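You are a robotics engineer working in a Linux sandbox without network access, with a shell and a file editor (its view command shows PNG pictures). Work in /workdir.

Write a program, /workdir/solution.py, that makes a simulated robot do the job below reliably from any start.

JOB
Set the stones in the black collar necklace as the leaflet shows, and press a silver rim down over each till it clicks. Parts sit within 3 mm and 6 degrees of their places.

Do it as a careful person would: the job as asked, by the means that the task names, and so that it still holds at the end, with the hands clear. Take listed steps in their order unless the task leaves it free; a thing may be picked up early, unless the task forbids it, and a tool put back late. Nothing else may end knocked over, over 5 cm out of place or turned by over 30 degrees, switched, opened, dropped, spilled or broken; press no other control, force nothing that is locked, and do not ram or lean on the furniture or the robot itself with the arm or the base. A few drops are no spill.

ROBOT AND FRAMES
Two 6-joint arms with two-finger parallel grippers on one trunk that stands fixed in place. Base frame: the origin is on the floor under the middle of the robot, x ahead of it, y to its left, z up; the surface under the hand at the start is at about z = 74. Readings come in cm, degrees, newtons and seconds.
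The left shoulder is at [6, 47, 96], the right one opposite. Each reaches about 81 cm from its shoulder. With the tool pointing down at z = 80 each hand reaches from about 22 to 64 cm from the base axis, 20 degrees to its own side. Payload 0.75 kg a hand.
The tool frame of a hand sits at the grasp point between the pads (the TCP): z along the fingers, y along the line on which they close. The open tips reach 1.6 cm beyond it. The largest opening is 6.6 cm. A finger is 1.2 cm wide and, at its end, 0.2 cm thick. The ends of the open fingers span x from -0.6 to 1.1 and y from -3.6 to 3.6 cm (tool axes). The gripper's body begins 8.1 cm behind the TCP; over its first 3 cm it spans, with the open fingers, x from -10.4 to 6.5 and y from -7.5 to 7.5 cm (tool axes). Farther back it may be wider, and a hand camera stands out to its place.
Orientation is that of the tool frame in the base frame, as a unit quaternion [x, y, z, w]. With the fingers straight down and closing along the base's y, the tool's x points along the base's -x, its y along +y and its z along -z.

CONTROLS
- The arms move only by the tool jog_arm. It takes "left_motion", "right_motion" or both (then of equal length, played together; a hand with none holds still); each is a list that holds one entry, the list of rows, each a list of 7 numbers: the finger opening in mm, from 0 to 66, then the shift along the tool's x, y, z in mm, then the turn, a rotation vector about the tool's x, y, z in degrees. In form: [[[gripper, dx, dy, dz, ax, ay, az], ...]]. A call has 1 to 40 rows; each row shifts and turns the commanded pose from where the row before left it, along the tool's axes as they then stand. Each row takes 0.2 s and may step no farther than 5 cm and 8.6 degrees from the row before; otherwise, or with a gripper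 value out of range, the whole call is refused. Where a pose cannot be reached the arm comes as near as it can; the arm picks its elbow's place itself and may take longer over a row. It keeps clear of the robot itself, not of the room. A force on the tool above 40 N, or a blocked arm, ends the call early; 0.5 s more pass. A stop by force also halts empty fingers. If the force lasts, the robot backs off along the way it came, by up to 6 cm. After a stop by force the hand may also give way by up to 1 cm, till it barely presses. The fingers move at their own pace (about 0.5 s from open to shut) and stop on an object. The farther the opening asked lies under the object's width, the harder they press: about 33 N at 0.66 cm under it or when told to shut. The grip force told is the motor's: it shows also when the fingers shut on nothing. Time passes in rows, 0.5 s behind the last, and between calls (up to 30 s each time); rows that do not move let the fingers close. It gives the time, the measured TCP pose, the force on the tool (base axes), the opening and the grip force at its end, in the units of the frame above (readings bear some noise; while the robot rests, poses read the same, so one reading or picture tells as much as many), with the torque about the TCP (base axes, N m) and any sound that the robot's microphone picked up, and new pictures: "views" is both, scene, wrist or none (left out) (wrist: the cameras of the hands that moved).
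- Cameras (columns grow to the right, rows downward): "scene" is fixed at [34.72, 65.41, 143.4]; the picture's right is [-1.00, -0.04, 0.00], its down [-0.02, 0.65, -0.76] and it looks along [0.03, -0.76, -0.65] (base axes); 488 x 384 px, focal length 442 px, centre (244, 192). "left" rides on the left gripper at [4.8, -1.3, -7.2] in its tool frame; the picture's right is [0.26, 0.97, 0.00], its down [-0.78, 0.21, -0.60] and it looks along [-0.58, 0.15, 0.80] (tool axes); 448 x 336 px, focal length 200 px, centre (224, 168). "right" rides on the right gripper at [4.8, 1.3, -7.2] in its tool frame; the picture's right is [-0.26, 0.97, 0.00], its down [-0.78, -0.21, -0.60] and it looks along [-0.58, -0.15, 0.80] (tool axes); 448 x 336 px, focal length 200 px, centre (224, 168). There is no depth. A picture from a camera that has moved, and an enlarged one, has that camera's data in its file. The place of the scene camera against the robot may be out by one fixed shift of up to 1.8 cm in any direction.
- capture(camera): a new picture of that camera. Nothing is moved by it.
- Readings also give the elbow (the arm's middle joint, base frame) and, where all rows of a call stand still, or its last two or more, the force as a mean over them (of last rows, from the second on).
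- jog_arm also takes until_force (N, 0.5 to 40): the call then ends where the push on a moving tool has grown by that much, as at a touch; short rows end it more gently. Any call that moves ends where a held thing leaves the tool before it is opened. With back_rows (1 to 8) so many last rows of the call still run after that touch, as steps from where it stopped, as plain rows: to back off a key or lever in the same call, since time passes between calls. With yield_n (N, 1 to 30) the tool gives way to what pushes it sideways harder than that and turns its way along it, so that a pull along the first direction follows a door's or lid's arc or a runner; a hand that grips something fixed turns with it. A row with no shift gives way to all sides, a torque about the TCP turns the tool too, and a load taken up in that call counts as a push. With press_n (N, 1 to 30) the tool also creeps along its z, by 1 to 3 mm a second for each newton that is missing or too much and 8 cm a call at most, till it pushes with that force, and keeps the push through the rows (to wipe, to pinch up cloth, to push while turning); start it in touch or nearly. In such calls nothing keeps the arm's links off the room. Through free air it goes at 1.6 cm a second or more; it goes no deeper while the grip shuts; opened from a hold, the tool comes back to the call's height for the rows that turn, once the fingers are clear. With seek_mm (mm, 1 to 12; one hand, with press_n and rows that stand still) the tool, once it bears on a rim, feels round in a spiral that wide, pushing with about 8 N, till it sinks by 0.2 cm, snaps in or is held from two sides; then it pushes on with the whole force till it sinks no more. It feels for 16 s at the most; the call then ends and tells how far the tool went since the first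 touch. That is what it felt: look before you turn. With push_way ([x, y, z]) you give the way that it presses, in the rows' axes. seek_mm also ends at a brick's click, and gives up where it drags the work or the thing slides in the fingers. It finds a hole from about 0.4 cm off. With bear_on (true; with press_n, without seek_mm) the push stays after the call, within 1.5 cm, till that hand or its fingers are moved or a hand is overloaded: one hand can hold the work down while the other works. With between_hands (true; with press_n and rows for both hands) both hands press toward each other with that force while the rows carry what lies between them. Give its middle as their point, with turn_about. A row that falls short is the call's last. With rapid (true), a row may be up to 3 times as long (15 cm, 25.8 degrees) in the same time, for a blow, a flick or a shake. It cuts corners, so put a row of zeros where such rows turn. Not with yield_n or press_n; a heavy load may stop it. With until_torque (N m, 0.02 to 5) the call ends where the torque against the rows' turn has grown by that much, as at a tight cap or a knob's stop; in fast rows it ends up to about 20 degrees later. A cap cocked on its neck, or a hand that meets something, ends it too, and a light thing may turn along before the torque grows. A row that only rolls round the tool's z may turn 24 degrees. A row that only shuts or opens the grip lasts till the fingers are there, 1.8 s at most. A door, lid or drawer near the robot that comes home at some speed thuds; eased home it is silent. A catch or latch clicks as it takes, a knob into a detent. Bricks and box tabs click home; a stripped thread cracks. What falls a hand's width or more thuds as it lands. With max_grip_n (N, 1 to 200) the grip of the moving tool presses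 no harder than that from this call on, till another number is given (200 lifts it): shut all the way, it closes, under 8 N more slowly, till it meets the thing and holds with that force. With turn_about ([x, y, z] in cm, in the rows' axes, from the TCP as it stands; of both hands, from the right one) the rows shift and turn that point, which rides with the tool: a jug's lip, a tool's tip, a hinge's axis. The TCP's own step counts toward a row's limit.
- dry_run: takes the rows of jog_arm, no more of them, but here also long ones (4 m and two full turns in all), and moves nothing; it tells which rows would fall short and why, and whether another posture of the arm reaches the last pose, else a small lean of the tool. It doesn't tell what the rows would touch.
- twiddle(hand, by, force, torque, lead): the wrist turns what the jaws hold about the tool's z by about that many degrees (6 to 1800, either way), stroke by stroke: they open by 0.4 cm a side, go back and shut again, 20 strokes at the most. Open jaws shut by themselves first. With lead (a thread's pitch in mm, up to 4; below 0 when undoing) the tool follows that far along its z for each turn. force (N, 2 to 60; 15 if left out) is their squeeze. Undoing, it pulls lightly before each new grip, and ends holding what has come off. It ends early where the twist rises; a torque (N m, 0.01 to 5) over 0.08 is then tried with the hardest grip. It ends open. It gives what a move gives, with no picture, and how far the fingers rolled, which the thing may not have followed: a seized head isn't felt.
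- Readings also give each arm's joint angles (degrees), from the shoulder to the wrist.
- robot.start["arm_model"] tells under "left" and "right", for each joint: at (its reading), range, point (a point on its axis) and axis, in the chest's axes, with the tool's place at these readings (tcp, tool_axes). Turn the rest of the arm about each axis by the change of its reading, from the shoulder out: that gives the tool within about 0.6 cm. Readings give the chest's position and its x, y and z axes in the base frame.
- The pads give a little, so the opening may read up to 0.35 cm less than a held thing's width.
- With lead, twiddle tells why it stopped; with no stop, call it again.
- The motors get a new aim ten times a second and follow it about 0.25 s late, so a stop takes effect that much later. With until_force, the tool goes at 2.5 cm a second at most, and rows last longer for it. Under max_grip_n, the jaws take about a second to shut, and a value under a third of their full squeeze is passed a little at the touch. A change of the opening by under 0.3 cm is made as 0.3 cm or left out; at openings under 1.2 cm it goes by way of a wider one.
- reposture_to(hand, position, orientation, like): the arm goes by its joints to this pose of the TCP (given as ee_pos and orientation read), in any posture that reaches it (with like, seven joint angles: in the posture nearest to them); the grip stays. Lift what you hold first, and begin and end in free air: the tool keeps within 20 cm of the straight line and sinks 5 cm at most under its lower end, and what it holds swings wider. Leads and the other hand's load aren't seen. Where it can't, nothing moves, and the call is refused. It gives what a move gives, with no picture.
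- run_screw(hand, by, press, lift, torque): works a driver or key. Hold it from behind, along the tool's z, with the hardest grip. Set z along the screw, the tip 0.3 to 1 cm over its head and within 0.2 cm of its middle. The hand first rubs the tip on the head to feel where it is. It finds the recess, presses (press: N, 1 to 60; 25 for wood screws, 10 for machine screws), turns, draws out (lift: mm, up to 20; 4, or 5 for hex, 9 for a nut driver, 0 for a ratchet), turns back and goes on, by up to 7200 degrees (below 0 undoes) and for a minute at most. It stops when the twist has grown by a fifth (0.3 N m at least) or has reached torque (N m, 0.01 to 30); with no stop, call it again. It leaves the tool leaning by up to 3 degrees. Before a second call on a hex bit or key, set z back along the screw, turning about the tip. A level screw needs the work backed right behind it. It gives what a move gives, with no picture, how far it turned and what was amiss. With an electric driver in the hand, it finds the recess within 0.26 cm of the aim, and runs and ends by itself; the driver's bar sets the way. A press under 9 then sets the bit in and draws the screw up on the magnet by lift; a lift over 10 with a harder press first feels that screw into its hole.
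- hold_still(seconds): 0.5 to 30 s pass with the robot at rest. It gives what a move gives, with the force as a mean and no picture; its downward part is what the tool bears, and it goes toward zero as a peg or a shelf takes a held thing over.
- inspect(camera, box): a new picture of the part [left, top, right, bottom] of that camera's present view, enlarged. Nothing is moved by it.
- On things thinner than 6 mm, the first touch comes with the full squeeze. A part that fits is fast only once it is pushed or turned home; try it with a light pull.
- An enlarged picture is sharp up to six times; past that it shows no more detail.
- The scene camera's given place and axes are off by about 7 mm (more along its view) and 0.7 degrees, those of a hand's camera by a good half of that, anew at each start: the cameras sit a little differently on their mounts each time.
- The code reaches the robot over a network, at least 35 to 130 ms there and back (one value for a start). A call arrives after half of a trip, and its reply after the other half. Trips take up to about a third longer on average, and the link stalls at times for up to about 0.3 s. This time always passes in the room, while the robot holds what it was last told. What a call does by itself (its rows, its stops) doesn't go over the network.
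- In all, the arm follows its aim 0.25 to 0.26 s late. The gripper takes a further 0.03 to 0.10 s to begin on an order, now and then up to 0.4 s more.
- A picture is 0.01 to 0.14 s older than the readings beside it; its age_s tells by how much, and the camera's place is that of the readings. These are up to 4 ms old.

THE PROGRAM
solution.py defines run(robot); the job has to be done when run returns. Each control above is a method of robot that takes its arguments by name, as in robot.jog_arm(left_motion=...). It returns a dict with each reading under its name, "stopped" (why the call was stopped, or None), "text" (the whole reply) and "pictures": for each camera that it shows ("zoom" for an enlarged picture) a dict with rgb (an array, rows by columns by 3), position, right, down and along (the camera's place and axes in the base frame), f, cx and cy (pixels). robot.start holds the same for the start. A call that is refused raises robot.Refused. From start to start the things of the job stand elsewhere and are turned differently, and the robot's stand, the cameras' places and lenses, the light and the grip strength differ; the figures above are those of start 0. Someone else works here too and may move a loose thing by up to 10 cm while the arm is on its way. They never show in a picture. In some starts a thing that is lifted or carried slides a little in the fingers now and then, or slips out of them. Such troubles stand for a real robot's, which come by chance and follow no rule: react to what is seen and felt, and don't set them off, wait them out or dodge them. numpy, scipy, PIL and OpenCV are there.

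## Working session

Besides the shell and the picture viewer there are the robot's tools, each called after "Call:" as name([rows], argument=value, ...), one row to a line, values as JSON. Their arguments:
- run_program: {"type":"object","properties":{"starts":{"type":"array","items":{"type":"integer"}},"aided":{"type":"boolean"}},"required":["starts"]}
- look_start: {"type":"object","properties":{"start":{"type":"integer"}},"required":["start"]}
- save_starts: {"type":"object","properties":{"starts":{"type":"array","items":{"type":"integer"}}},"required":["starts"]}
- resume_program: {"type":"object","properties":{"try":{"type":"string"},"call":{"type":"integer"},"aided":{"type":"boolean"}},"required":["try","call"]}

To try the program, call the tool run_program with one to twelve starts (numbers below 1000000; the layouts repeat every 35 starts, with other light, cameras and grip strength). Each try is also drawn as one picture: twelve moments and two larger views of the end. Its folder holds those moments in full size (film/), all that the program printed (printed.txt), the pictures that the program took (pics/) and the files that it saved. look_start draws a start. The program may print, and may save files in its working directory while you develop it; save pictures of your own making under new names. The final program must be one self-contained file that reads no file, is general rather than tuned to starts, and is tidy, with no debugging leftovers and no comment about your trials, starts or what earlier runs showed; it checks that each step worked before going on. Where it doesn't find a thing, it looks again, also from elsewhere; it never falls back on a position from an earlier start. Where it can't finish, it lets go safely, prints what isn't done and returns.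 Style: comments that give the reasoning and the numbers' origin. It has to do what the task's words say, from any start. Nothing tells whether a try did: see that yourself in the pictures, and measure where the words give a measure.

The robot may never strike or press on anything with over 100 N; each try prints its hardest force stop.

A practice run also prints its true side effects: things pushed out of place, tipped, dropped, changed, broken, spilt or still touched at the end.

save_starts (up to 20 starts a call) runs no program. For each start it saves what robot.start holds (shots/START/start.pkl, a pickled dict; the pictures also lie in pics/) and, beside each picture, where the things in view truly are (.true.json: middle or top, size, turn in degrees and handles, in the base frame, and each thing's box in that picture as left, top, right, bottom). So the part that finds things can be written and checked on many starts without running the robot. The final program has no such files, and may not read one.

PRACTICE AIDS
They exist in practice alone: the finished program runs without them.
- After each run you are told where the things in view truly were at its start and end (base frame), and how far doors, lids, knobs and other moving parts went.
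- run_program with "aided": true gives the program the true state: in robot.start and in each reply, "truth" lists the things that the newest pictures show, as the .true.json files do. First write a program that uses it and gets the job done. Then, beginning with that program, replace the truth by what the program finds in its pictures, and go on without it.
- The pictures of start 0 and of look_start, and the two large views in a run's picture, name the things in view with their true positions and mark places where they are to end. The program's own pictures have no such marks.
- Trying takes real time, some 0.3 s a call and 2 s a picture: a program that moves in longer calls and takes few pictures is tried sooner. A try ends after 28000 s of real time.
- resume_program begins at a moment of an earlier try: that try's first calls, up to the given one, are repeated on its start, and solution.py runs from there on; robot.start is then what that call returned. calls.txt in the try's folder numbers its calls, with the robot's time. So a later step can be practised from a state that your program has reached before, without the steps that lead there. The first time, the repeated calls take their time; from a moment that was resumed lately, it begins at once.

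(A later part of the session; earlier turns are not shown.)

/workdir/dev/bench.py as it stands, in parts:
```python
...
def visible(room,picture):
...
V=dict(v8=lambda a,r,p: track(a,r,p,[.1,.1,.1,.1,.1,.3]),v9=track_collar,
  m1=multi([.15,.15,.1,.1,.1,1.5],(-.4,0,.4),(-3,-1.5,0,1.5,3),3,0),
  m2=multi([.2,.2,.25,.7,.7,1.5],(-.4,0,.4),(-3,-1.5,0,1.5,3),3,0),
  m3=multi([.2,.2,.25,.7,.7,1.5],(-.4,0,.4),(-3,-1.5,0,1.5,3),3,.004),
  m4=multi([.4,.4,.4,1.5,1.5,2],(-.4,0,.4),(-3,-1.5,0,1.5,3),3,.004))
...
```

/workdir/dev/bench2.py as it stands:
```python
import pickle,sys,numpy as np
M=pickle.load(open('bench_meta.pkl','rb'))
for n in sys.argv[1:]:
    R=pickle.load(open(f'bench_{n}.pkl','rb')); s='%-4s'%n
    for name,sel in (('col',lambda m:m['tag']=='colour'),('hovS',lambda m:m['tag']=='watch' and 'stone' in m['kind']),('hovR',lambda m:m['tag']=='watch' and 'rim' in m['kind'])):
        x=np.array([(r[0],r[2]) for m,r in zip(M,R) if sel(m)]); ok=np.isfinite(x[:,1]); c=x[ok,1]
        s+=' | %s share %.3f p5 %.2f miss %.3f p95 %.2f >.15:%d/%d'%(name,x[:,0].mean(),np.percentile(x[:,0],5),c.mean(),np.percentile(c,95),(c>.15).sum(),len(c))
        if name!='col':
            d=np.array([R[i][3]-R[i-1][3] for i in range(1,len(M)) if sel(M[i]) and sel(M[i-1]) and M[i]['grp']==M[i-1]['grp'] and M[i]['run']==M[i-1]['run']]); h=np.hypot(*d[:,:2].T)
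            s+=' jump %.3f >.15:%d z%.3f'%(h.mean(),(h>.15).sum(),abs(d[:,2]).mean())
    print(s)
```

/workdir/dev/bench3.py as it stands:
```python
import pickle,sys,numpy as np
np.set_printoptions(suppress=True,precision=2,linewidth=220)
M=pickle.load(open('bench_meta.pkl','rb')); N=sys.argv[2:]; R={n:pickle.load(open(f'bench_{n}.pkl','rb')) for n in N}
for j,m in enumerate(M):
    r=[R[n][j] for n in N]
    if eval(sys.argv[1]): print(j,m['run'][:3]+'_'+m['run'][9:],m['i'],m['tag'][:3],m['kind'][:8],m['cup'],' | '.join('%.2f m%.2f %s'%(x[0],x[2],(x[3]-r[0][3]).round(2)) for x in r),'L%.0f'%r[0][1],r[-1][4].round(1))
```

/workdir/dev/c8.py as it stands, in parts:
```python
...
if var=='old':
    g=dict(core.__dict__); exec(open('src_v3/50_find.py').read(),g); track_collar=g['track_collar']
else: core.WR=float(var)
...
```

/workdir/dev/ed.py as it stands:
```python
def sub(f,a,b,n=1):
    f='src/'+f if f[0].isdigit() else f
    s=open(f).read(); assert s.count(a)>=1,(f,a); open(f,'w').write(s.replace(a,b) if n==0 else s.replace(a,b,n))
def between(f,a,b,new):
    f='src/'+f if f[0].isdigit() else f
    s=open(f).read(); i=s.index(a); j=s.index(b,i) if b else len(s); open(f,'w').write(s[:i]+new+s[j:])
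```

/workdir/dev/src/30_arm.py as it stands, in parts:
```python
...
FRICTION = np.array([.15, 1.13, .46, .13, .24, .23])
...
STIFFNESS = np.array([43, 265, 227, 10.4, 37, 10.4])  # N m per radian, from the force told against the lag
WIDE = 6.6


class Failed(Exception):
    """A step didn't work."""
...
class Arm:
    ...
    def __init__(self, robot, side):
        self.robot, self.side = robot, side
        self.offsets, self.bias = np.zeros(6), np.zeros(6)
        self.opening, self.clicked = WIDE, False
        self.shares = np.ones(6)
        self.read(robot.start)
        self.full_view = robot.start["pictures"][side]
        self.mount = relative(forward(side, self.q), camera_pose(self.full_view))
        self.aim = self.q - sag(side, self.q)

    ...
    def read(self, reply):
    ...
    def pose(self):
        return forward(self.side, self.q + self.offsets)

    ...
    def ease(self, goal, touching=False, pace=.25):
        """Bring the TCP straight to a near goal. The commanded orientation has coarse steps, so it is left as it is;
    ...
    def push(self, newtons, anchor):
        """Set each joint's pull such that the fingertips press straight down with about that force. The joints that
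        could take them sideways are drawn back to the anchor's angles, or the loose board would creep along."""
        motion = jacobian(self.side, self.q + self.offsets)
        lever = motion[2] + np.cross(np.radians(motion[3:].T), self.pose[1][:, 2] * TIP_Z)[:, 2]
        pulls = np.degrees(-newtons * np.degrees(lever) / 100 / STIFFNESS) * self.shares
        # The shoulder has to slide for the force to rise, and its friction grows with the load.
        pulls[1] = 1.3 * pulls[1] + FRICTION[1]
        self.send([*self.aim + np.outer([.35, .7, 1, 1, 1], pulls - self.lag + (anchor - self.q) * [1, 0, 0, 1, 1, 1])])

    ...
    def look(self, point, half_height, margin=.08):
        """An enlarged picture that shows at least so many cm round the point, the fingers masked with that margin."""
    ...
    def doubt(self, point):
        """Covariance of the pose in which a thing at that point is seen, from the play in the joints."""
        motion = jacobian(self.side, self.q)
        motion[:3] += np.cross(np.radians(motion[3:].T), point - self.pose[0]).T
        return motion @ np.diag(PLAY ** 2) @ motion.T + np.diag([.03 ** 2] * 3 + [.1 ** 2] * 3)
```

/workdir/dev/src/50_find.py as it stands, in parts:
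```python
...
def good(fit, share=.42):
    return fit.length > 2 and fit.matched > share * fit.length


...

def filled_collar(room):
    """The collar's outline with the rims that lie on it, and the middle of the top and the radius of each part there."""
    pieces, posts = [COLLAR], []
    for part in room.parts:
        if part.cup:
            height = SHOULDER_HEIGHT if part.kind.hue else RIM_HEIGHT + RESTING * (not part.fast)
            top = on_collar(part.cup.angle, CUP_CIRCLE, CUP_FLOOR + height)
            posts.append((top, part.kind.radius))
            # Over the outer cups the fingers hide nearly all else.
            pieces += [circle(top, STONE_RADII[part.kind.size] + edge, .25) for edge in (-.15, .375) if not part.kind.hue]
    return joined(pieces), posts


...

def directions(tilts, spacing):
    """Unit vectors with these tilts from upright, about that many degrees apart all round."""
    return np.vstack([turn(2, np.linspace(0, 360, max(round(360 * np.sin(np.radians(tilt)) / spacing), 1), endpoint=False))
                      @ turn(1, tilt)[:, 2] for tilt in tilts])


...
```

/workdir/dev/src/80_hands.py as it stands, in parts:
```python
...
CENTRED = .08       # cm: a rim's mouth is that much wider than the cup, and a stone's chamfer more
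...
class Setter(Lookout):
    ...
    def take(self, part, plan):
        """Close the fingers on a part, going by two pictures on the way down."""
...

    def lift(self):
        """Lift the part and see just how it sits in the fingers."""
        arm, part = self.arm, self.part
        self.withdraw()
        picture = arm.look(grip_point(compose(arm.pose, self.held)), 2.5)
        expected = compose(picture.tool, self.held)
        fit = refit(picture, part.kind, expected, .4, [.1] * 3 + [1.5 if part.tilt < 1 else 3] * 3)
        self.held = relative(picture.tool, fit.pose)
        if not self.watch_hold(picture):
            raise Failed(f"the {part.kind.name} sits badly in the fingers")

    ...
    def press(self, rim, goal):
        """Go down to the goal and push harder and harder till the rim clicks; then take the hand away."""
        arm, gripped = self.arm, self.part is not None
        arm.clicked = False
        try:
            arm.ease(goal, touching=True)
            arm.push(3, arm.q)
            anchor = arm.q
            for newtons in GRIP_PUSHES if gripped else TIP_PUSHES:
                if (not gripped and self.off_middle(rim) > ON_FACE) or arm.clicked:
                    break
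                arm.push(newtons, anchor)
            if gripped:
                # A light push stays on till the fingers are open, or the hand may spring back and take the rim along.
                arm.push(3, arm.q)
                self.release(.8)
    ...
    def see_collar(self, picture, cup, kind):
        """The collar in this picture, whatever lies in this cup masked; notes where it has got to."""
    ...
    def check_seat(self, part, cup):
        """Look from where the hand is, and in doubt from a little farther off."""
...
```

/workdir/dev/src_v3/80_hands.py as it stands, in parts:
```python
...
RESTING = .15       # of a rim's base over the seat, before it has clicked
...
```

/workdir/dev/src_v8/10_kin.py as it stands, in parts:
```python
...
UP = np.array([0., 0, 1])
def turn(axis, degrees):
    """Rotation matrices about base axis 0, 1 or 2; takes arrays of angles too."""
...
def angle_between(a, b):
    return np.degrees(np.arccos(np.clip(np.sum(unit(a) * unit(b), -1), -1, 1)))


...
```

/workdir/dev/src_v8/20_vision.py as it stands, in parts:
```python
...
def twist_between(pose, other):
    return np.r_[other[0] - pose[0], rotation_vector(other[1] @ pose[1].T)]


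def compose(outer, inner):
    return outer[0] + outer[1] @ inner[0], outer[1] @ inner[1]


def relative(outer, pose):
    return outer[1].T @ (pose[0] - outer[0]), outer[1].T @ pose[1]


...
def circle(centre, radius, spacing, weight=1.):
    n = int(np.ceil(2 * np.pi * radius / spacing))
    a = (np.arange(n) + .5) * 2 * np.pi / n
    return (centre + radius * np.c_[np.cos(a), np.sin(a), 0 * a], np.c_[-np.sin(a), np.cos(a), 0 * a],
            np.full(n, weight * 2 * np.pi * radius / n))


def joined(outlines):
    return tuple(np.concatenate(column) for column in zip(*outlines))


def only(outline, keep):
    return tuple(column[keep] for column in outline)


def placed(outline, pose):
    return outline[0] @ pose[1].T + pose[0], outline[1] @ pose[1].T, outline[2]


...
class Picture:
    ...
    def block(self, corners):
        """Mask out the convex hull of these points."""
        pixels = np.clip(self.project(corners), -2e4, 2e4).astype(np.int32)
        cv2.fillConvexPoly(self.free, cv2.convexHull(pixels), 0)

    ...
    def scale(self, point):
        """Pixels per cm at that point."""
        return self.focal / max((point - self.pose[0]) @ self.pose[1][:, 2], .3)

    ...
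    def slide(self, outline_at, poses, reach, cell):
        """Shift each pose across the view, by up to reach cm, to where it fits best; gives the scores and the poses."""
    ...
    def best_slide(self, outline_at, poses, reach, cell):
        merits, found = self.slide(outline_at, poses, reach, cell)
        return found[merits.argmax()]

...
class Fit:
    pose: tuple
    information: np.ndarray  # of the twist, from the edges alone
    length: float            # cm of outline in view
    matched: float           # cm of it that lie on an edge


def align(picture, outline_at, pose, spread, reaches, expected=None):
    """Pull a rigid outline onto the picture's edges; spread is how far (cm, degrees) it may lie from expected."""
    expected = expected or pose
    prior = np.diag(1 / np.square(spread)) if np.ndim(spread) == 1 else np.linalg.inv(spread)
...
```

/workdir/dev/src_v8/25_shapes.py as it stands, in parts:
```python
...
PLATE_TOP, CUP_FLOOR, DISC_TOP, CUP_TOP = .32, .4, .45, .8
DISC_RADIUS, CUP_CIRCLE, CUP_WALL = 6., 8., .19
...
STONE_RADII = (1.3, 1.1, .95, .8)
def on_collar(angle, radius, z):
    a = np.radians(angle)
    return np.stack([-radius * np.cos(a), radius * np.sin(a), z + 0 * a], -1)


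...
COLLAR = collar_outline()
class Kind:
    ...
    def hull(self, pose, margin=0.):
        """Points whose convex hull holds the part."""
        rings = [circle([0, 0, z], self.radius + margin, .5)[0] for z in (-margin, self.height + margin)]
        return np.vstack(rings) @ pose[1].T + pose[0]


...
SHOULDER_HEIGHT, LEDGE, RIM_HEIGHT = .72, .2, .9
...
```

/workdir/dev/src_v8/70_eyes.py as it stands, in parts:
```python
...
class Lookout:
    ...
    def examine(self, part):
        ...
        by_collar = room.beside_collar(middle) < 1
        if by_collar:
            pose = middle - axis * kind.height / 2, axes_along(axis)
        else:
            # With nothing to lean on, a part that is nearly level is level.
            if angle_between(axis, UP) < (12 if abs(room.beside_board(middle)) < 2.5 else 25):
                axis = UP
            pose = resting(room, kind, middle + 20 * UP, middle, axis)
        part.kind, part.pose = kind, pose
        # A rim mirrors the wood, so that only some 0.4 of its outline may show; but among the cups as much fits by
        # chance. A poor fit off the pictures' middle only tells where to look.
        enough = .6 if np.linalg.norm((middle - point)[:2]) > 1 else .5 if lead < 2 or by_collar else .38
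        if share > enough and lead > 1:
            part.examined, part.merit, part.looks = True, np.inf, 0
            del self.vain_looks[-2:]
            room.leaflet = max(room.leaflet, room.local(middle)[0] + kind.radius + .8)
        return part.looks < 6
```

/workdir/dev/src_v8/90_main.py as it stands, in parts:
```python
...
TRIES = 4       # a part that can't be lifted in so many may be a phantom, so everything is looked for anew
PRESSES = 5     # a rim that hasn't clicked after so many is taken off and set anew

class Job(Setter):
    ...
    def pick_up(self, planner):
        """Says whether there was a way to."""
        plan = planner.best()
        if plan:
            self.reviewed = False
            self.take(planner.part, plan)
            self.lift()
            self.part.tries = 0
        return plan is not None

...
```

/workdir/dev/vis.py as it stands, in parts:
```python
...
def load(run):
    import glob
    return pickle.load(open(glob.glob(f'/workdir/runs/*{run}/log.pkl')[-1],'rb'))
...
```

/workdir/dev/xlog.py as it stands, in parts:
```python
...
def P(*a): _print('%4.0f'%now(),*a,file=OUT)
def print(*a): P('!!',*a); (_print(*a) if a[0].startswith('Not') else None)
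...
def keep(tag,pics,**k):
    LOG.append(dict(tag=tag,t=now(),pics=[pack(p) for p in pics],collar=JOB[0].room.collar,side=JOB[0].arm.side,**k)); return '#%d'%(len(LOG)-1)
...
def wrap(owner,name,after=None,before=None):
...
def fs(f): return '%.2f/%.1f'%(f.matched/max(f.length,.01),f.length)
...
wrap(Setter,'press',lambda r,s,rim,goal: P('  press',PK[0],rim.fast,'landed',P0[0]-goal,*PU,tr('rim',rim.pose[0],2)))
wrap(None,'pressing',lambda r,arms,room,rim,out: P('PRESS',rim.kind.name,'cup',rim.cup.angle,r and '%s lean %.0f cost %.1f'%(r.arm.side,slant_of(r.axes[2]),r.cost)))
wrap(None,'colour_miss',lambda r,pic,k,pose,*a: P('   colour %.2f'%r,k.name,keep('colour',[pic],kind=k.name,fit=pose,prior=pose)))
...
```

View /workdir/dev/m.png

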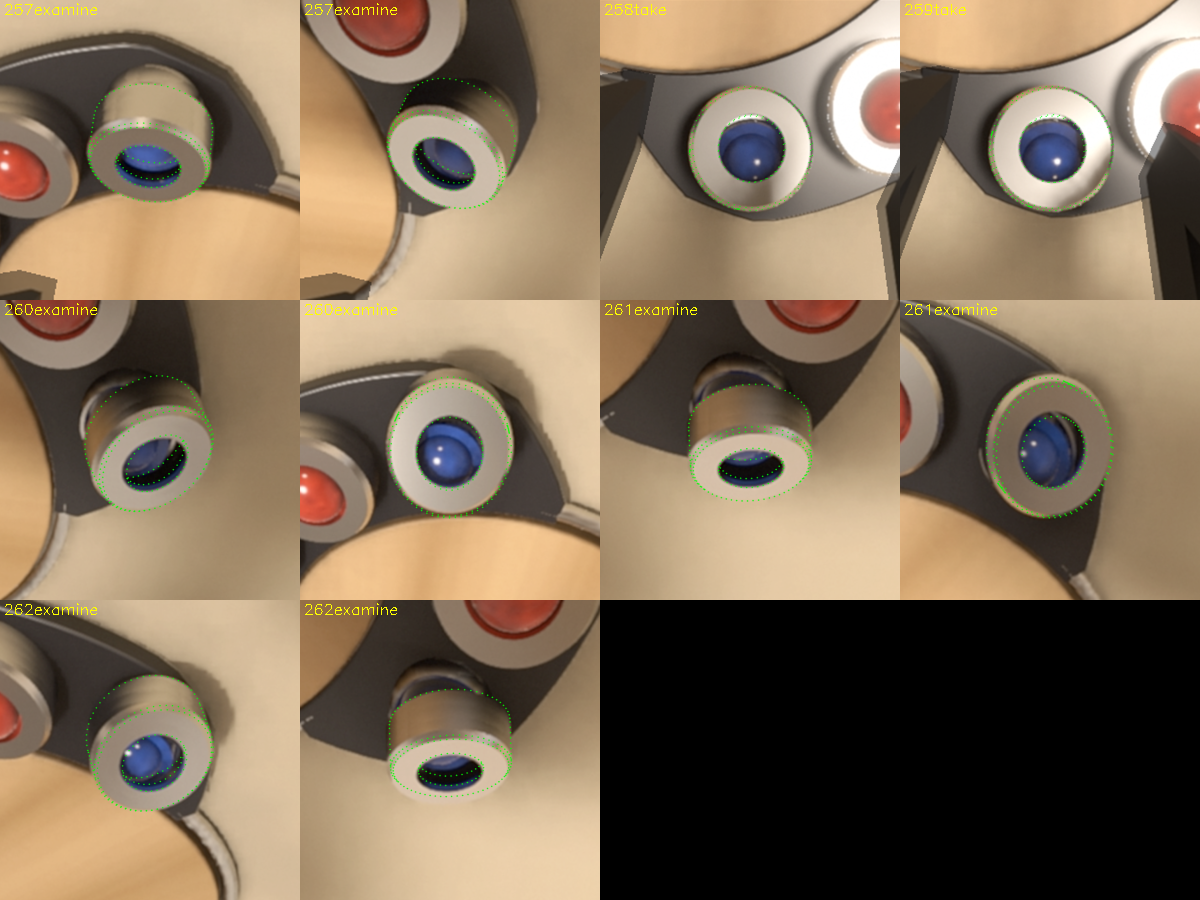

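```bash
cd /workdir/dev; cat > benchv.py <<'E'
def visible2(room,picture,stones,inner):
    outline=visible(room,picture); pieces=[outline]; eye=relative(room.collar,picture.pose)[0]
    for cup in room.cups:
        there=[p for p in room.parts if p.cup is cup]; r=STONE_RADII[cup.size]
        if len(there)==1 and stones:
            top=on_collar(cup.angle,CUP_CIRCLE,CUP_FLOOR+SHOULDER_HEIGHT); c=circle(top,r,.25,stones); far=((c[0]-top)*(eye-top))[:,:2].sum(1)<0; pieces.append(only(c,far))
            top=on_collar(cup.angle,CUP_CIRCLE,CUP_TOP); c=circle(top,r+.02,.25,stones); near=((c[0]-top)*(eye-top))[:,:2].sum(1)>0; pieces.append(only(c,near))
        elif not there and inner: pieces.append(circle(on_collar(cup.angle,CUP_CIRCLE,CUP_TOP),r+.04,.25,inner))
    return joined(pieces)
def multi2(spread,depths,turns,top,k,stones,inner=0,reaches=(.2,.12,3,2,2)):
    def f(arm,room,picture):
        outline=visible2(room,picture,stones,inner); position,axes=room.collar; scale=picture.scale(position); at=lambda pose: placed(outline,pose)
        merits,guesses=picture.slide(at,[(position+d*UP,turn(2,a)@axes) for d in depths for a in turns],1,2)
        cov=2*arm.doubt(position)+np.diag(spread)**2; inv=np.linalg.inv(cov)
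        fits=[align(picture,at,guesses[i],cov,[r*scale if r<1 else r for r in reaches],room.collar) for i in {0,*np.argsort(-merits)[:top]}]
        def worth(fit):
            t=twist_between(room.collar,fit.pose); return fit.matched/max(fit.length,1)-k*t@inv@t
        return max(fits,key=worth)
    return f
S=[.2,.2,.25,.7,.7,1.5]; Dp=(0,-.4,.4); T=(0,-3,-1.5,1.5,3)
V.update(n1=multi2(S,Dp,T,3,.004,0),n2=multi2(S,Dp,T,3,.004,1),n3=multi2(S,Dp,T,3,.004,1,1),n4=multi2(S,(0,-.3,.3,.6),(0,-1,1,-2,2,-4,4),4,.004,1))
E
export OMP_NUM_THREADS=1 OPENBLAS_NUM_THREADS=1; python3 bench.py n1 n2 n3 n4; python3 bench2.py v8 m3 n1 n2 n3 n4; python3 bench3.py "m['tag']=='colour' and m['kind'][:5]!='small' or m['tag']=='colour' and r[0][1]<100" v8 n1 n2 n4 | awk '{for(i=1;i<=NF;i++) if($i ~ /^m0\.(1[3-9]|[2-9])/){print;break}}'
```

```text
257.483261346817
v8   | col share 0.809 p5 0.65 miss 0.052 p95 0.21 >.15:14/212 | hovS share 0.828 p5 0.72 miss 0.084 p95 0.22 >.15:67/403 jump 0.034 >.15:11 z0.034 | hovR share 0.790 p5 0.70 miss 0.073 p95 0.17 >.15:37/438 jump 0.031 >.15:0 z0.040
m3   | col share 0.831 p5 0.71 miss 0.056 p95 0.25 >.15:14/214 | hovS share 0.849 p5 0.79 miss 0.086 p95 0.22 >.15:66/402 jump 0.034 >.15:3 z0.047 | hovR share 0.807 p5 0.74 miss 0.074 p95 0.18 >.15:43/444 jump 0.032 >.15:1 z0.044
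n1   | col share 0.832 p5 0.71 miss 0.055 p95 0.19 >.15:13/214 | hovS share 0.849 p5 0.79 miss 0.086 p95 0.22 >.15:66/402 jump 0.034 >.15:3 z0.047 | hovR share 0.807 p5 0.74 miss 0.073 p95 0.17 >.15:41/443 jump 0.032 >.15:1 z0.043
n2   | col share 0.783 p5 0.69 miss 0.056 p95 0.17 >.15:15/214 | hovS share 0.785 p5 0.69 miss 0.090 p95 0.22 >.15:80/402 jump 0.035 >.15:4 z0.051 | hovR share 0.798 p5 0.73 miss 0.073 p95 0.18 >.15:42/442 jump 0.032 >.15:1 z0.044
n3   | col share 0.774 p5 0.69 miss 0.055 p95 0.17 >.15:14/214 | hovS share 0.766 p5 0.69 miss 0.092 p95 0.22 >.15:85/401 jump 0.033 >.15:1 z0.053 | hovR share 0.798 p5 0.73 miss 0.073 p95 0.18 >.15:42/442 jump 0.032 >.15:1 z0.044
n4   | col share 0.785 p5 0.70 miss 0.056 p95 0.17 >.15:14/214 | hovS share 0.788 p5 0.70 miss 0.090 p95 0.22 >.15:79/402 jump 0.033 >.15:1 z0.048 | hovR share 0.800 p5 0.73 miss 0.071 p95 0.17 >.15:37/441 jump 0.031 >.15:0 z0.042
32 042_110 244 col tiny blu 73.95 0.79 m0.14 [0. 0. 0.] | 0.79 m0.14 [ 0.   -0.    0.01] | 0.79 m0.14 [ 0.   -0.    0.01] | 0.79 m0.14 [ 0.   -0.    0.01] L132 [ 0.   0.1 -0.   0.1 -0.4 -0.1]
75 042_111 276 col tiny blu -73.95 0.81 m0.15 [0. 0. 0.] | 0.81 m0.16 [ 0.   -0.   -0.01] | 0.81 m0.16 [ 0.   -0.   -0.01] | 0.81 m0.16 [ 0. -0. -0.] L135 [ 0.2 -0.1  0.   0.1 -0.3 -0.4]
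86 042_112 89 col tiny blu -73.95 0.75 m0.03 [0. 0. 0.] | 0.83 m0.02 [-0.01  0.   -0.07] | 0.74 m0.17 [-0.16  0.04 -0.03] | 0.74 m0.17 [-0.16  0.04 -0.03] L26 [ 0.  -0.  -0.   0.9 -0.6 -1.3]
200 042_115 87 col tiny blu -73.95 0.82 m0.10 [0. 0. 0.] | 0.83 m0.10 [-0.   -0.    0.01] | 0.76 m0.16 [-0.07 -0.    0.2 ] | 0.76 m0.16 [-0.07 -0.    0.2 ] L15 [ 0.  -0.   0.2  0.  -0.1 -0.8]
524 049_130 86 col small re -51.45 0.79 m0.05 [0. 0. 0.] | 0.80 m0.04 [-0.   -0.   -0.02] | 0.76 m0.17 [-0.09  0.05  0.04] | 0.76 m0.17 [-0.09  0.05  0.04] L34 [-0.   0.   0.3  0.8 -1.3 -0.5]
529 049_130 108 col tiny blu 73.95 0.79 m0.11 [0. 0. 0.] | 0.82 m0.11 [ 0.   -0.01 -0.05] | 0.76 m0.13 [-0.01  0.02  0.07] | 0.75 m0.12 [0.   0.04 0.15] L27 [ 0.   0.1  0.   1.2 -0.5  0.1]
694 049_133 306 col small re -73.95 0.72 m0.29 [0. 0. 0.] | 0.77 m0.30 [0.03 0.03 0.11] | 0.77 m0.30 [0.03 0.03 0.11] | 0.77 m0.30 [0.03 0.03 0.11] L57 [ 0.   0.   0.4  0.4 -1.7  0.2]
695 049_133 308 col tiny blu -73.95 0.71 m0.16 [0. 0. 0.] | 0.72 m0.13 [0.02 0.03 0.11] | 0.72 m0.13 [0.02 0.03 0.11] | 0.72 m0.13 [0.02 0.03 0.11] L40 [ 0.   0.   0.4  0.6 -1.3  0. ]
783 049_135 273 col tiny blu -73.95 0.83 m0.13 [0. 0. 0.] | 0.83 m0.12 [-0.01 -0.    0.03] | 0.83 m0.12 [-0.01 -0.    0.03] | 0.83 m0.12 [-0.   -0.    0.03] L132 [ 0.1 -0.1 -0.  -0.2 -0.1 -0.8]
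1018 050_141 270 col tiny blu 73.95 0.71 m0.14 [0. 0. 0.] | 0.78 m0.12 [ 0.01 -0.01  0.06] | 0.78 m0.12 [ 0.01 -0.01  0.06] | 0.77 m0.13 [ 0.   -0.    0.04] L43 [-0.   0.   0.2  1.8  0.4 -0.2]
1022 050_142 77 col small re 51.45 0.80 m0.03 [0. 0. 0.] | 0.81 m0.03 [-0.   -0.   -0.01] | 0.75 m0.14 [-0.1  -0.05  0.02] | 0.75 m0.14 [-0.09 -0.05  0.03] L33 [-0.  -0.   0.1  0.  -1.1  0.4]
1084 050_143 82 col tiny blu -73.95 0.79 m0.21 [0. 0. 0.] | 0.87 m0.16 [ 0.1  -0.06  0.3 ] | 0.73 m0.08 [ 0.14 -0.04 -0.05] | 0.74 m0.08 [ 0.14 -0.04 -0.05] L26 [ 0.   0.  -0.   0.6 -0.2  0.9]
1243 050_147 107 col tiny blu -73.95 0.78 m0.14 [0. 0. 0.] | 0.85 m0.01 [ 0.14 -0.04 -0.08] | 0.74 m0.02 [ 0.16 -0.04 -0.08] | 0.74 m0.02 [ 0.15 -0.04 -0.09] L27 [ 0.   0.  -0.1  0.8 -0.1  1. ]
1316 050_149 99 col tiny blu -73.95 0.81 m0.05 [0. 0. 0.] | 0.83 m0.14 [-0.09  0.    0.09] | 0.73 m0.15 [-0.09  0.01  0.07] | 0.73 m0.07 [-0.02  0.    0.03] L21 [ 0.  -0.  -0.1 -0.4 -0.  -0.4]
1503 051_154 51 col small re 51.45 0.65 m0.24 [0. 0. 0.] | 0.86 m0.04 [0.23 0.08 0.25] | 0.77 m0.04 [0.23 0.08 0.25] | 0.77 m0.04 [0.23 0.08 0.25] L30 [ 0.2  0.   0.4 -0.6  0.3 -0.3]
1514 051_154 83 col tiny blu 73.95 0.74 m0.24 [0. 0. 0.] | 0.83 m0.08 [0.4  0.01 0.38] | 0.73 m0.08 [0.4  0.01 0.36] | 0.73 m0.07 [0.4  0.01 0.36] L25 [ 0.1 -0.1  0.4  0.3 -0.3 -2. ]
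1529 051_154 107 col tiny blu 73.95 0.63 m0.20 [0. 0. 0.] | 0.71 m0.28 [-0.06  0.1   0.01] | 0.68 m0.11 [0.36 0.13 0.38] | 0.68 m0.11 [0.36 0.13 0.38] L27 [ 0.2  0.1  0.3  0.1  0.1 -0.5]
1605 051_156 67 col small re 51.45 0.77 m0.05 [0. 0. 0.] | 0.82 m0.24 [-0.16 -0.1  -0.08] | 0.69 m0.03 [ 0.03  0.05 -0.11] | 0.73 m0.21 [-0.14 -0.08 -0.05] L30 [-0.  -0.   0.1 -0.7 -0.5  0.8]
1653 051_157 118 col tiny blu -73.95 0.80 m0.01 [0. 0. 0.] | 0.82 m0.13 [-0.09  0.    0.17] | 0.73 m0.00 [ 0.   -0.01  0.03] | 0.74 m0.01 [-0. -0.  0.] L24 [ 0.   0.  -0.1  0.2 -0.3 -0. ]
1799 051_161 86 col tiny blu 73.95 0.83 m0.35 [0. 0. 0.] | 0.85 m0.36 [0.   0.   0.06] | 0.75 m0.36 [0.   0.   0.04] | 0.77 m0.34 [-0.06 -0.02 -0.19] L24 [-0.1 -0.  -0.1 -0.6  0.3  0.1]
1841 051_162 50 col small re 51.45 0.76 m0.03 [0. 0. 0.] | 0.79 m0.02 [-0.01  0.    0.  ] | 0.70 m0.15 [-0.12 -0.07  0.03] | 0.71 m0.01 [-0.01  0.02 -0.04] L34 [-0.  -0.   0.  -0.2 -0.6 -0.4]
1852 051_162 89 col tiny blu 73.95 0.78 m0.06 [0. 0. 0.] | 0.81 m0.04 [-0.03 -0.01 -0.06] | 0.71 m0.06 [0.01 0.   0.01] | 0.72 m0.15 [-0.11 -0.    0.2 ] L26 [-0.   0.   0.2 -0.2 -1.5  0.8]
```

```bash
cd /workdir/dev; cat > bench4.py <<'E'
import pickle
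L=lambda n: pickle.load(open(f'bench_{n}.pkl','rb'))
for a,b in (('v8','n1'),('v8','m4'),('m1','n1')):
  for g in (.04,.06,.09):
    R=[y if y[0]>x[0]+g else x for x,y in zip(L(a),L(b))]; n=f'{a}{b}{g}'; pickle.dump(R,open(f'bench_{n}.pkl','wb')); print(n,end=' ')
E
python3 bench2.py v8 n1 $(python3 bench4.py)
```

```text
v8   | col share 0.809 p5 0.65 miss 0.052 p95 0.21 >.15:14/212 | hovS share 0.828 p5 0.72 miss 0.084 p95 0.22 >.15:67/403 jump 0.034 >.15:11 z0.034 | hovR share 0.790 p5 0.70 miss 0.073 p95 0.17 >.15:37/438 jump 0.031 >.15:0 z0.040
n1   | col share 0.832 p5 0.71 miss 0.055 p95 0.19 >.15:13/214 | hovS share 0.849 p5 0.79 miss 0.086 p95 0.22 >.15:66/402 jump 0.034 >.15:3 z0.047 | hovR share 0.807 p5 0.74 miss 0.073 p95 0.17 >.15:41/443 jump 0.032 >.15:1 z0.043
v8n10.04 | col share 0.824 p5 0.71 miss 0.053 p95 0.19 >.15:14/214 | hovS share 0.840 p5 0.77 miss 0.084 p95 0.22 >.15:67/404 jump 0.031 >.15:3 z0.036 | hovR share 0.800 p5 0.73 miss 0.072 p95 0.17 >.15:37/441 jump 0.029 >.15:0 z0.036
v8n10.06 | col share 0.821 p5 0.71 miss 0.051 p95 0.16 >.15:13/214 | hovS share 0.837 p5 0.76 miss 0.083 p95 0.22 >.15:65/402 jump 0.029 >.15:0 z0.034 | hovR share 0.797 p5 0.72 miss 0.072 p95 0.17 >.15:35/439 jump 0.029 >.15:0 z0.037
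v8n10.09 | col share 0.818 p5 0.70 miss 0.052 p95 0.18 >.15:13/214 | hovS share 0.835 p5 0.75 miss 0.083 p95 0.22 >.15:64/403 jump 0.029 >.15:0 z0.032 | hovR share 0.794 p5 0.71 miss 0.072 p95 0.17 >.15:36/438 jump 0.029 >.15:0 z0.039
v8m40.04 | col share 0.829 p5 0.72 miss 0.055 p95 0.18 >.15:16/214 | hovS share 0.844 p5 0.78 miss 0.086 p95 0.22 >.15:68/403 jump 0.031 >.15:3 z0.039 | hovR share 0.804 p5 0.74 miss 0.071 p95 0.17 >.15:34/440 jump 0.030 >.15:0 z0.038
v8m40.06 | col share 0.825 p5 0.72 miss 0.051 p95 0.16 >.15:14/214 | hovS share 0.839 p5 0.77 miss 0.084 p95 0.22 >.15:66/403 jump 0.029 >.15:0 z0.036 | hovR share 0.800 p5 0.73 miss 0.071 p95 0.17 >.15:32/438 jump 0.030 >.15:1 z0.037
v8m40.09 | col share 0.821 p5 0.71 miss 0.052 p95 0.17 >.15:14/214 | hovS share 0.836 p5 0.76 miss 0.083 p95 0.22 >.15:64/403 jump 0.029 >.15:0 z0.032 | hovR share 0.795 p5 0.71 miss 0.072 p95 0.17 >.15:35/438 jump 0.030 >.15:0 z0.039
m1n10.04 | col share 0.826 p5 0.71 miss 0.056 p95 0.20 >.15:15/214 | hovS share 0.843 p5 0.77 miss 0.086 p95 0.22 >.15:67/405 jump 0.033 >.15:4 z0.042 | hovR share 0.802 p5 0.73 miss 0.074 p95 0.17 >.15:43/445 jump 0.033 >.15:3 z0.040
m1n10.06 | col share 0.825 p5 0.71 miss 0.057 p95 0.20 >.15:15/214 | hovS share 0.842 p5 0.77 miss 0.085 p95 0.22 >.15:66/404 jump 0.033 >.15:4 z0.042 | hovR share 0.802 p5 0.73 miss 0.075 p95 0.18 >.15:44/446 jump 0.033 >.15:4 z0.040
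m1n10.09 | col share 0.824 p5 0.71 miss 0.057 p95 0.22 >.15:15/214 | hovS share 0.841 p5 0.77 miss 0.086 p95 0.22 >.15:66/404 jump 0.032 >.15:4 z0.041 | hovR share 0.801 p5 0.73 miss 0.075 p95 0.18 >.15:44/446 jump 0.033 >.15:4 z0.040
```

```bash
cd /workdir/dev; python3 - <<'E'
from ed import *
between('50_find.py','def filled_collar','def directions','''def collar_in_view(room, picture):
    """The collar's outline with the rims that lie on it, without what the parts in its cups hide from the camera."""
    pieces, posts = [COLLAR], []
    for part in room.parts:
        if part.cup:
            height = SHOULDER_HEIGHT if part.kind.hue else RIM_HEIGHT + RESTING * (not part.fast)
            top = on_collar(part.cup.angle, CUP_CIRCLE, CUP_FLOOR + height)
            posts.append((top, part.kind.radius))
            # Over the outer cups the fingers hide nearly all else.
            pieces += [circle(top, STONE_RADII[part.kind.size] + edge, .25) for edge in (-.15, .375) if not part.kind.hue]
    outline, eye = joined(pieces), relative(room.collar, picture.pose)[0]
    for top, radius in posts:
        points = outline[0]
        # Where the sight line from each point passes the post, from its foot to a little over its top.
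        shares = np.linspace(0, 1, 4)[:, None, None] * (top[2] + .1 - points[:, 2:]) / (eye[2] - points[:, 2:])
        apart = np.linalg.norm((points + shares * (eye - points) - top)[..., :2], axis=2).min(0)
        outline = only(outline, (apart > radius + .08) | (points[:, 2] > top[2] - .01))
    return lambda pose: placed(outline, pose)


def track_collar(arm, room, picture):
    """The collar as this picture shows it to this arm."""
    outline_at, (position, axes) = collar_in_view(room, picture), room.collar
    scale = picture.scale(position)

    def fitted(heights, turns, spread):
        merits, guesses = picture.slide(outline_at, [(position + z * UP, turn(2, a) @ axes) for z in heights for a in turns], 1, 2)
        return max((align(picture, outline_at, guesses[i], 2 * arm.doubt(position) + np.diag(spread) ** 2,
                          (.2 * scale, .12 * scale, 3, 2, 2), room.collar) for i in np.argsort(-merits)[:3]), key=lambda fit: fit.share)

    # In some postures the arm is out by half a cm, and a finger may have turned the collar or lifted it onto the disc.
    # But a freer fit always gains a little, as by taking a cup's inner edge for its outer; so it has to be clearly better.
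    fit = fitted([0], [0], [.1, .1, .1, .1, .1, .3])
    free = fitted([-.4, 0, .4], np.arange(-7.5, 8, 1.5), [.3, .3, .3, 1, 1, 2])
    return free if good(free, fit.share + .06) else fit


''')
sub('20_vision.py','''    matched: float           # cm of it that lie on an edge
''','''    matched: float           # cm of it that lie on an edge

    @property
    def share(self):
        return self.matched / max(self.length, 1)
''')
sub('50_find.py','return fit.length > 2 and fit.matched > share * fit.length','return fit.length > 2 and fit.share > share')
sub('30_arm.py','        self.shares = np.ones(6)\n','')
sub('30_arm.py',' / STIFFNESS) * self.shares',' / STIFFNESS) * PULL_SHARES')
sub('30_arm.py','WIDE = 6.6\n','''# Of the pull that a push calls for at each joint. The wrist's friction bears half of the load; given all of it, the
# wrist would drive the fingertips sideways by 0.15 cm as a rim gives way.
PULL_SHARES = np.array([1, 1.3, 1, .4, .5, 1])
WIDE = 6.6
''')
sub('30_arm.py','pulls[1] = 1.3 * pulls[1] + FRICTION[1]','pulls[1] += FRICTION[1]')
sub('70_eyes.py','''        part.kind, part.pose = kind, pose
        # A rim mirrors the wood, so that only some 0.4 of its outline may show; but among the cups as much fits by
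        # chance. A poor fit off the pictures' middle only tells where to look.
        enough = .6 if np.linalg.norm((middle - point)[:2]) > 1 else .5 if lead < 2 or by_collar else .38
''','''        off = np.linalg.norm((middle - point)[:2])
        as_before = part.looks > 2 and kind is part.kind and off < .5 and angle_between(axis, part.axis) < 15
        part.kind, part.pose = kind, pose
        # A rim mirrors the wood, so that only some 0.4 of its outline may show; among the cups as much fits by chance,
        # but not twice in the same way. A poor fit off the pictures' middle only tells where to look.
        enough = .6 if off > 1 else .5 if lead < 2 or (by_collar and not as_before) else .38
''')
sub('80_hands.py','''            arm.ease(goal, touching=True)
            arm.push(3, arm.q)
            anchor''','''            # Friction may leave a step 0.2 cm short and as far to one side; each further step makes up for that.
            for height in (.35, .15, 0, 0):
                miss = arm.pose[0] - goal
                if miss[2] > height + .12 or np.hypot(*miss[:2]) > CENTRED:
                    arm.ease(goal + height * UP, touching=height < .3)
            arm.push(3, arm.q)
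            anchor''')
sub('80_hands.py','''    def lift(self):
''','''    def holds_fast(self, cup):
        """Try a gripped rim that lies on a cup with a light pull. If the collar comes along, set it down and let go."""
        arm, rim, low = self.arm, self.part, self.arm.pose[0]
        position, axes = self.see_collar(arm.look(low, 6), cup, rim.kind)
        arm.ease(low + .8 * UP, touching=True)
        picture = arm.look(low, 6)
        picture.block(rim.kind.hull(compose(picture.tool, self.held), .3))
        outline_at = collar_in_view(self.room, picture)
        stayed, came = (align(picture, outline_at, picture.best_slide(outline_at, [(position + way, axes)], .3, 2),
                              [.1, .1, .05, 2, 2, .5], (5, 3, 2, 2)) for way in (0, picture.tool[0] - low))
        fit = max(stayed, came, key=lambda fit: fit.share)
        if (cup.pose(fit.pose)[0] - cup.pose((position, axes))[0])[2] < (picture.tool[0] - low)[2] / 2:
            return False
        self.press(rim, low)
        return True

    def lift(self):
''')
sub('90_main.py','''            self.take(planner.part, plan)
            self.lift()
''','''            part, cup = planner.part, planner.lies_in
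            self.take(part, plan)
            if cup and not part.kind.hue and self.holds_fast(cup):
                # One that was pressed in full has gone home unheard; any other may only be jammed.
                part.fast = part.fast or len(part.stances) > PRESSES
                self.check_seat(part, cup)
                raise Failed(f"the {part.kind.name} won't come off its cup")
            self.lift()
''')
sub('90_main.py',"PRESSES = 5     # a rim that hasn't clicked after so many is taken off and set anew","PRESSES = 3     # a rim that hasn't clicked after so many is tried with a pull, and set anew if it comes off")
s=open('xlog.py').read()
s=s.replace("wrap(None,'pressing'","""HF=[0]
_al=align
def align(pic,*a):
    r=_al(pic,*a)
    if HF[0] and list(a[3])==[5,3,2,2]: P('   pull',keep('pull',[pic],pt=JOB[0].arm.pose[0]),fs(r),twist_between(JOB[0].room.collar,r.pose),'hand rose %.2f'%(pic.tool[0][2]-HF[0]))
    return r
wrap(Setter,'holds_fast',lambda r,s,cup: (HF.__setitem__(0,0),P('!! PULL TEST',r)),lambda s,cup: HF.__setitem__(0,s.arm.pose[0][2]))
wrap(None,'pressing'""")
open('xlog.py','w').write(s)
E
cat mkres.py; python3 mkres.py 051_start160 571; ./build.sh xlog.py xres.py; grep -n "filled_collar" src/*.py; grep -n "SITS False\|STEP" ../runs/049_start133/out.txt | grep -A2 False | tail -4
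```

```text
import sys,pickle,base64,glob
d=glob.glob(f'/workdir/runs/*{sys.argv[1]}')[-1]; n=int(sys.argv[2]); S=pickle.load(open(d+'/states.pkl','rb'))
open('xres.py','w').write('RESUME=%d,%r\n'%(n,base64.b64encode(S[n])))
431:1101 STEP call 730
447:1159 STEP call 766
465:1214   SITS False tiny rim 
469:1215 STEP call 804
```

Call:
resume_program(try="051_start160", call=571)

```text
start 160: the program ran to its end; ended at 1809 s after 780 calls; force stops 7, the hardest at 43 N; side effects: none; picture: runs/053_start160/film.png
truly, at the start (base frame, cm): large purple stone middle [54.9, 12.0, 75.8], turned -143.0 degrees; medium teal stone middle [39.6, 1.8, 75.7], turned -75.0 degrees; medium teal stone middle [34.1, 10.1, 74.6], turned -172.0 degrees; small red stone middle [48.7, 16.1, 75.7], turned 109.0 degrees; small red stone middle [40.1, 25.2, 74.6], turned 78.0 degrees; tiny blue stone middle [33.9, 6.3, 74.5], turned -173.0 degrees; tiny blue stone middle [30.2, 12.6, 74.5], turned -142.0 degrees; large silver rim middle [47.5, -18.5, 75.5], turned -90.0 degrees; medium silver rim middle [30.6, -9.5, 74.4], turned -168.0 degrees; medium silver rim middle [37.6, -15.7, 75.5], turned -43.0 degrees; small silver rim middle [53.9, -33.5, 75.3], turned 73.0 degrees; small silver rim middle [45.4, -25.1, 75.5], turned -20.0 degrees; tiny silver rim middle [54.6, -25.0, 75.5], turned 12.0 degrees; tiny silver rim middle [59.3, -17.8, 75.5], turned 179.0 degrees; medium yellow stone middle [41.0, 13.8, 75.7], turned -90.0 degrees; black collar necklace middle [50.2, -5.0, 75.5], turned -90.0 degrees
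truly, at the end (base frame, cm): large purple stone middle [43.1, -4.4, 76.3], turned -108.0 degrees; medium teal stone middle [44.3, -0.9, 76.3], turned -40.0 degrees; medium teal stone middle [43.5, -8.0, 76.2], turned 48.0 degrees; small red stone middle [45.3, -10.9, 76.2], turned 157.0 degrees; small red stone middle [46.7, 1.4, 76.4], turned -127.0 degrees; tiny blue stone middle [47.9, -12.6, 76.3], turned 130.0 degrees; tiny blue stone middle [49.6, 2.5, 76.5], turned 117.0 degrees; large silver rim middle [43.1, -4.4, 76.1], turned 63.0 degrees; medium silver rim middle [44.4, -0.9, 76.1], turned -18.0 degrees; medium silver rim middle [43.6, -8.0, 76.0], turned -105.0 degrees; small silver rim middle [45.4, -10.9, 76.1], turned -80.0 degrees; small silver rim middle [46.8, 1.4, 76.3], turned 149.0 degrees; tiny silver rim middle [47.9, -12.6, 76.2], turned 81.0 degrees; tiny silver rim middle [49.7, 2.5, 76.4], turned -151.0 degrees; black collar necklace middle [49.2, -5.1, 75.8], turned -97.0 degrees; collar stone board middle [48.5, -5.1, 74.8], turned -90.0 degrees
```

```bash
cd /workdir; grep -n "pull\|PULL\|!!\|SITS\|STEP\|PLAN\|PRESS\|press" runs/053_start160/out.txt | cut -c1-210 | head -90
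```

```text
1: 821 STEP call 571
5: 827 PLAN large rim [44.5 -4.9 75.9] T0 cup 0 left cost 4.1 slant 30 lean 30 pad [-0.   0.   1.4] open 4.6
10: 848    pull #3 0.47/25.3 [-0.04  0.3  -0.01  1.58  0.53 -0.48] hand rose 1.19
11: 848    pull #4 0.74/23.5 [ 0.29  0.13  1.15 -1.58  0.69  0.28] hand rose 1.19
12: 865   press grip False landed [ 0.21 -0.19  0.31] 3:z-0.01,xy0.01,F15/9 7:z-0.04,xy0.02,F12/14 3:z-0.02,xy0.02,F15/9 
13: 865 !! PULL TEST True
16: 865   SITS True large rim 
17: 865 !! Trying again: the large rim won't come off its cup.
18: 866 STEP call 601
23: 871   SITS True tiny blue stone 
27: 873   SITS True tiny blue stone 
32: 873 STEP call 609
36: 882 PLAN medium rim [31.1 -9.4 74.3] T0 cup 27 right cost 2.6 slant 27 lean 27 pad [-0.   0.   1.4] open 4.2
46: 932   press grip False landed [0.03 0.13 0.12] 3:z-0.04,xy0.04,F8/8 7:z-0.16,xy0.10,F0/11 3:z-0.17,xy0.17,F11/7 
49: 932   SITS True medium rim 
50: 932 STEP call 644
51: 932 PRESS medium rim cup 27 right lean 21 cost 1.4
55: 956   press tips False landed [0.1  0.1  0.23] 3:z-0.03,xy0.04,F0/7 (0.59) y0.02 10:z-0.08,xy0.10,F3/15 (0.65) y0.01 16:z-0.11,xy0.11,F15/22 (0.66) y0.00 21:z-0.12,xy0.14,F6/26 (0.68) y0.01 25:z-0.14,xy0.17
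58: 956   SITS True medium rim 
59: 956 !! Trying again: the medium rim didn't click.
60: 957 STEP call 671
61: 957 PRESS medium rim cup 27 right lean 21 cost 1.8
66: 978   press tips False landed [ 0.02 -0.03  0.21] 3:z-0.16,xy0.08,F7/5 (0.68) y0.03 10:z-0.24,xy0.17,F2/14 (0.62) y0.03 16:z-0.25,xy0.21,F21/22 (0.61) y0.04 21:z-0.25,xy0.27,F13/24 (0.64) y0.07 (0.61) y0.02
69: 978   SITS True medium rim 
70: 978 !! Trying again: the medium rim didn't click.
71: 980 STEP call 695
72: 980 PRESS medium rim cup 27 right lean -15 cost 2.4
77:1005   press tips False landed [-0.05  0.1   0.03] 3:z0.02,xy0.03,F14/7 (0.57) y0.02 10:z-0.00,xy0.07,F12/13 (0.53) y0.01 16:z-0.02,xy0.06,F19/24 (0.62) y0.01 21:z-0.02,xy0.09,F24/29 (0.60) y0.03 25:z-0.03,x
80:1005   SITS True medium rim 
81:1005 !! Trying again: the medium rim didn't click.
82:1008 STEP call 721
86:1013 PLAN medium rim [45.3 -1.6 76.6] T4 cup 27 left cost 3.4 slant 27 lean 26 pad [-0.   0.   1.4] open 4.2
91:1031    pull #56 0.89/30.2 [-0.   -0.02  0.57 -0.43 -0.2  -0.21] hand rose 1.08
92:1031    pull #57 0.32/27.4 [ 0.29 -0.13  1.57 -0.93 -0.99  0.14] hand rose 1.08
93:1031 !! PULL TEST False
101:1059   press grip False landed [ 0.04 -0.03  0.1 ] 3:z-0.16,xy0.08,F18/7 7:z-0.34,xy0.14,F4/11 3:z-0.33,xy0.14,F5/7 
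104:1059   SITS True medium rim 
105:1059 STEP call 762
106:1059 PRESS medium rim cup 27 left lean 21 cost 1.6
113:1084   press tips False landed [ 0.02 -0.08  0.08] 3:z-0.09,xy0.03,F2/9 (0.57) y0.06 10:z-0.14,xy0.03,F2/17 (0.58) y0.09 16:z-0.17,xy0.05,F8/25 (0.58) y0.06 21:z-0.19,xy0.06,F2/30 (0.60) y0.08 25:z-0.20,xy0
116:1084   SITS True medium rim 
117:1084 !! Trying again: the medium rim didn't click.
118:1086 STEP call 793
119:1086 PRESS medium rim cup 27 left lean 21 cost 2.7
124:1106   press tips True landed [ 0.07 -0.07  0.1 ] 3:z-0.01,xy0.01,F2/9 (0.60) y0.00 10:z-0.11,xy0.01,F11/14 (0.56) y0.00 16:z-0.14,xy0.01,F4/23 SNAP (0.59) y0.00 (0.60) y0.00 
127:1106   SITS True medium rim 
128:1106 STEP call 816
134:1111   SITS True tiny blue stone 
138:1111 STEP call 821
142:1119 PLAN medium rim [ 38.2 -15.5  75.4] T0 cup -27 right cost 2.7 slant 27 lean 27 pad [-0.   0.   1.4] open 4.2
151:1164   press grip False landed [-0.01  0.04  0.12] 3:z-0.16,xy0.11,F3/6 7:z-0.21,xy0.17,F4/10 3:z-0.22,xy0.17,F1/9 
154:1164   SITS True medium rim 
155:1164 STEP call 856
156:1164 PRESS medium rim cup -27 right lean 21 cost 1.5
162:1186 !! OFF FACE 0.45 #112 clicked False
163:1194   press tips False landed [-0.03  0.01  0.07] 3:z0.00,xy0.02,F8/9 (0.69) y0.06 10:z-0.01,xy0.03,F10/16 (0.67) y0.06 16:z-0.04,xy0.04,F3/23 (0.69) y0.06 21:z-0.03,xy0.06,F13/30 (0.70) y0.06 25:z-0.04,xy
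166:1194   SITS True medium rim 
167:1194 !! Trying again: the medium rim didn't click.
168:1196 STEP call 889
169:1196 PRESS medium rim cup -27 right lean -9 cost 1.7
175:1220   press tips False landed [-0.02  0.01  0.04] 3:z-0.00,xy0.00,F13/8 (0.58) y0.03 10:z-0.03,xy0.04,F13/17 (0.60) y0.00 16:z-0.05,xy0.04,F9/24 (0.61) y0.01 21:z-0.05,xy0.04,F3/30 (0.62) y0.01 25:z-0.06,x
178:1220   SITS True medium rim 
179:1220 !! Trying again: the medium rim didn't click.
180:1222 STEP call 917
181:1222 PRESS medium rim cup -27 right lean -9 cost 1.8
186:1242   press tips True landed [-0.   -0.01  0.12] 3:z-0.04,xy0.02,F10/6 (0.52) y0.03 10:z-0.07,xy0.07,F11/16 (0.55) y0.02 16:z-0.18,xy0.11,F8/19 SNAP (0.55) y0.04 (0.55) y0.04 
189:1242   SITS True medium rim 
190:1242 STEP call 940
195:1249   SITS True tiny blue stone 
199:1251   SITS True tiny blue stone 
202:1251 STEP call 948
206:1257 PLAN small rim [ 54.4 -33.3  75.1] T41 cup -51.45 right cost 3.1 slant 24 lean -17 pad [0.02 0.   1.4 ] open 3.9
215:1302   press grip False landed [0.04 0.03 0.12] 3:z0.00,xy0.02,F7/8 7:z-0.02,xy0.04,F0/13 3:z-0.01,xy0.05,F15/8 
218:1302   SITS True small rim 
219:1302 STEP call 983
220:1302 PRESS small rim cup -51.45 right lean 21 cost 1.4
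224:1319   press tips True landed [0.06 0.03 0.17] 3:z-0.05,xy0.01,F14/6 (0.64) y0.09 10:z-0.12,xy0.06,F6/14 (0.62) y0.09 16:z-0.20,xy0.06,F2/23 SNAP (0.56) y0.06 (0.62) y0.17 
227:1319   SITS True small rim 
228:1319 STEP call 1004
233:1324   SITS False tiny blue stone 
236:1325   SITS True tiny blue stone 
240:1328   SITS True tiny blue stone 
242:1328 STEP call 1014
246:1334 PLAN small rim [ 45.9 -24.9  75.4] T0 cup 51.45 right cost 2.5 slant 27 lean 27 pad [-0.   0.   1.4] open 3.9
258:1382   press grip False landed [0.05 0.07 0.11] 3:z-0.12,xy0.08,F3/7 7:z-0.27,xy0.16,F9/10 3:z-0.27,xy0.18,F12/8 
261:1382   SITS True small rim 
262:1382 STEP call 1053
263:1382 PRESS small rim cup 51.45 right lean 27 cost 1.6
268:1407   press tips False landed [0.1  0.05 0.1 ] 3:z-0.01,xy0.02,F2/8 (0.66) y0.02 10:z-0.19,xy0.12,F4/15 (0.67) y0.02 16:z-0.21,xy0.14,F5/21 (0.67) y0.02 21:z-0.22,xy0.15,F17/27 (0.68) y0.01 25:z-0.24,xy0.1
271:1407   SITS True small rim 
```

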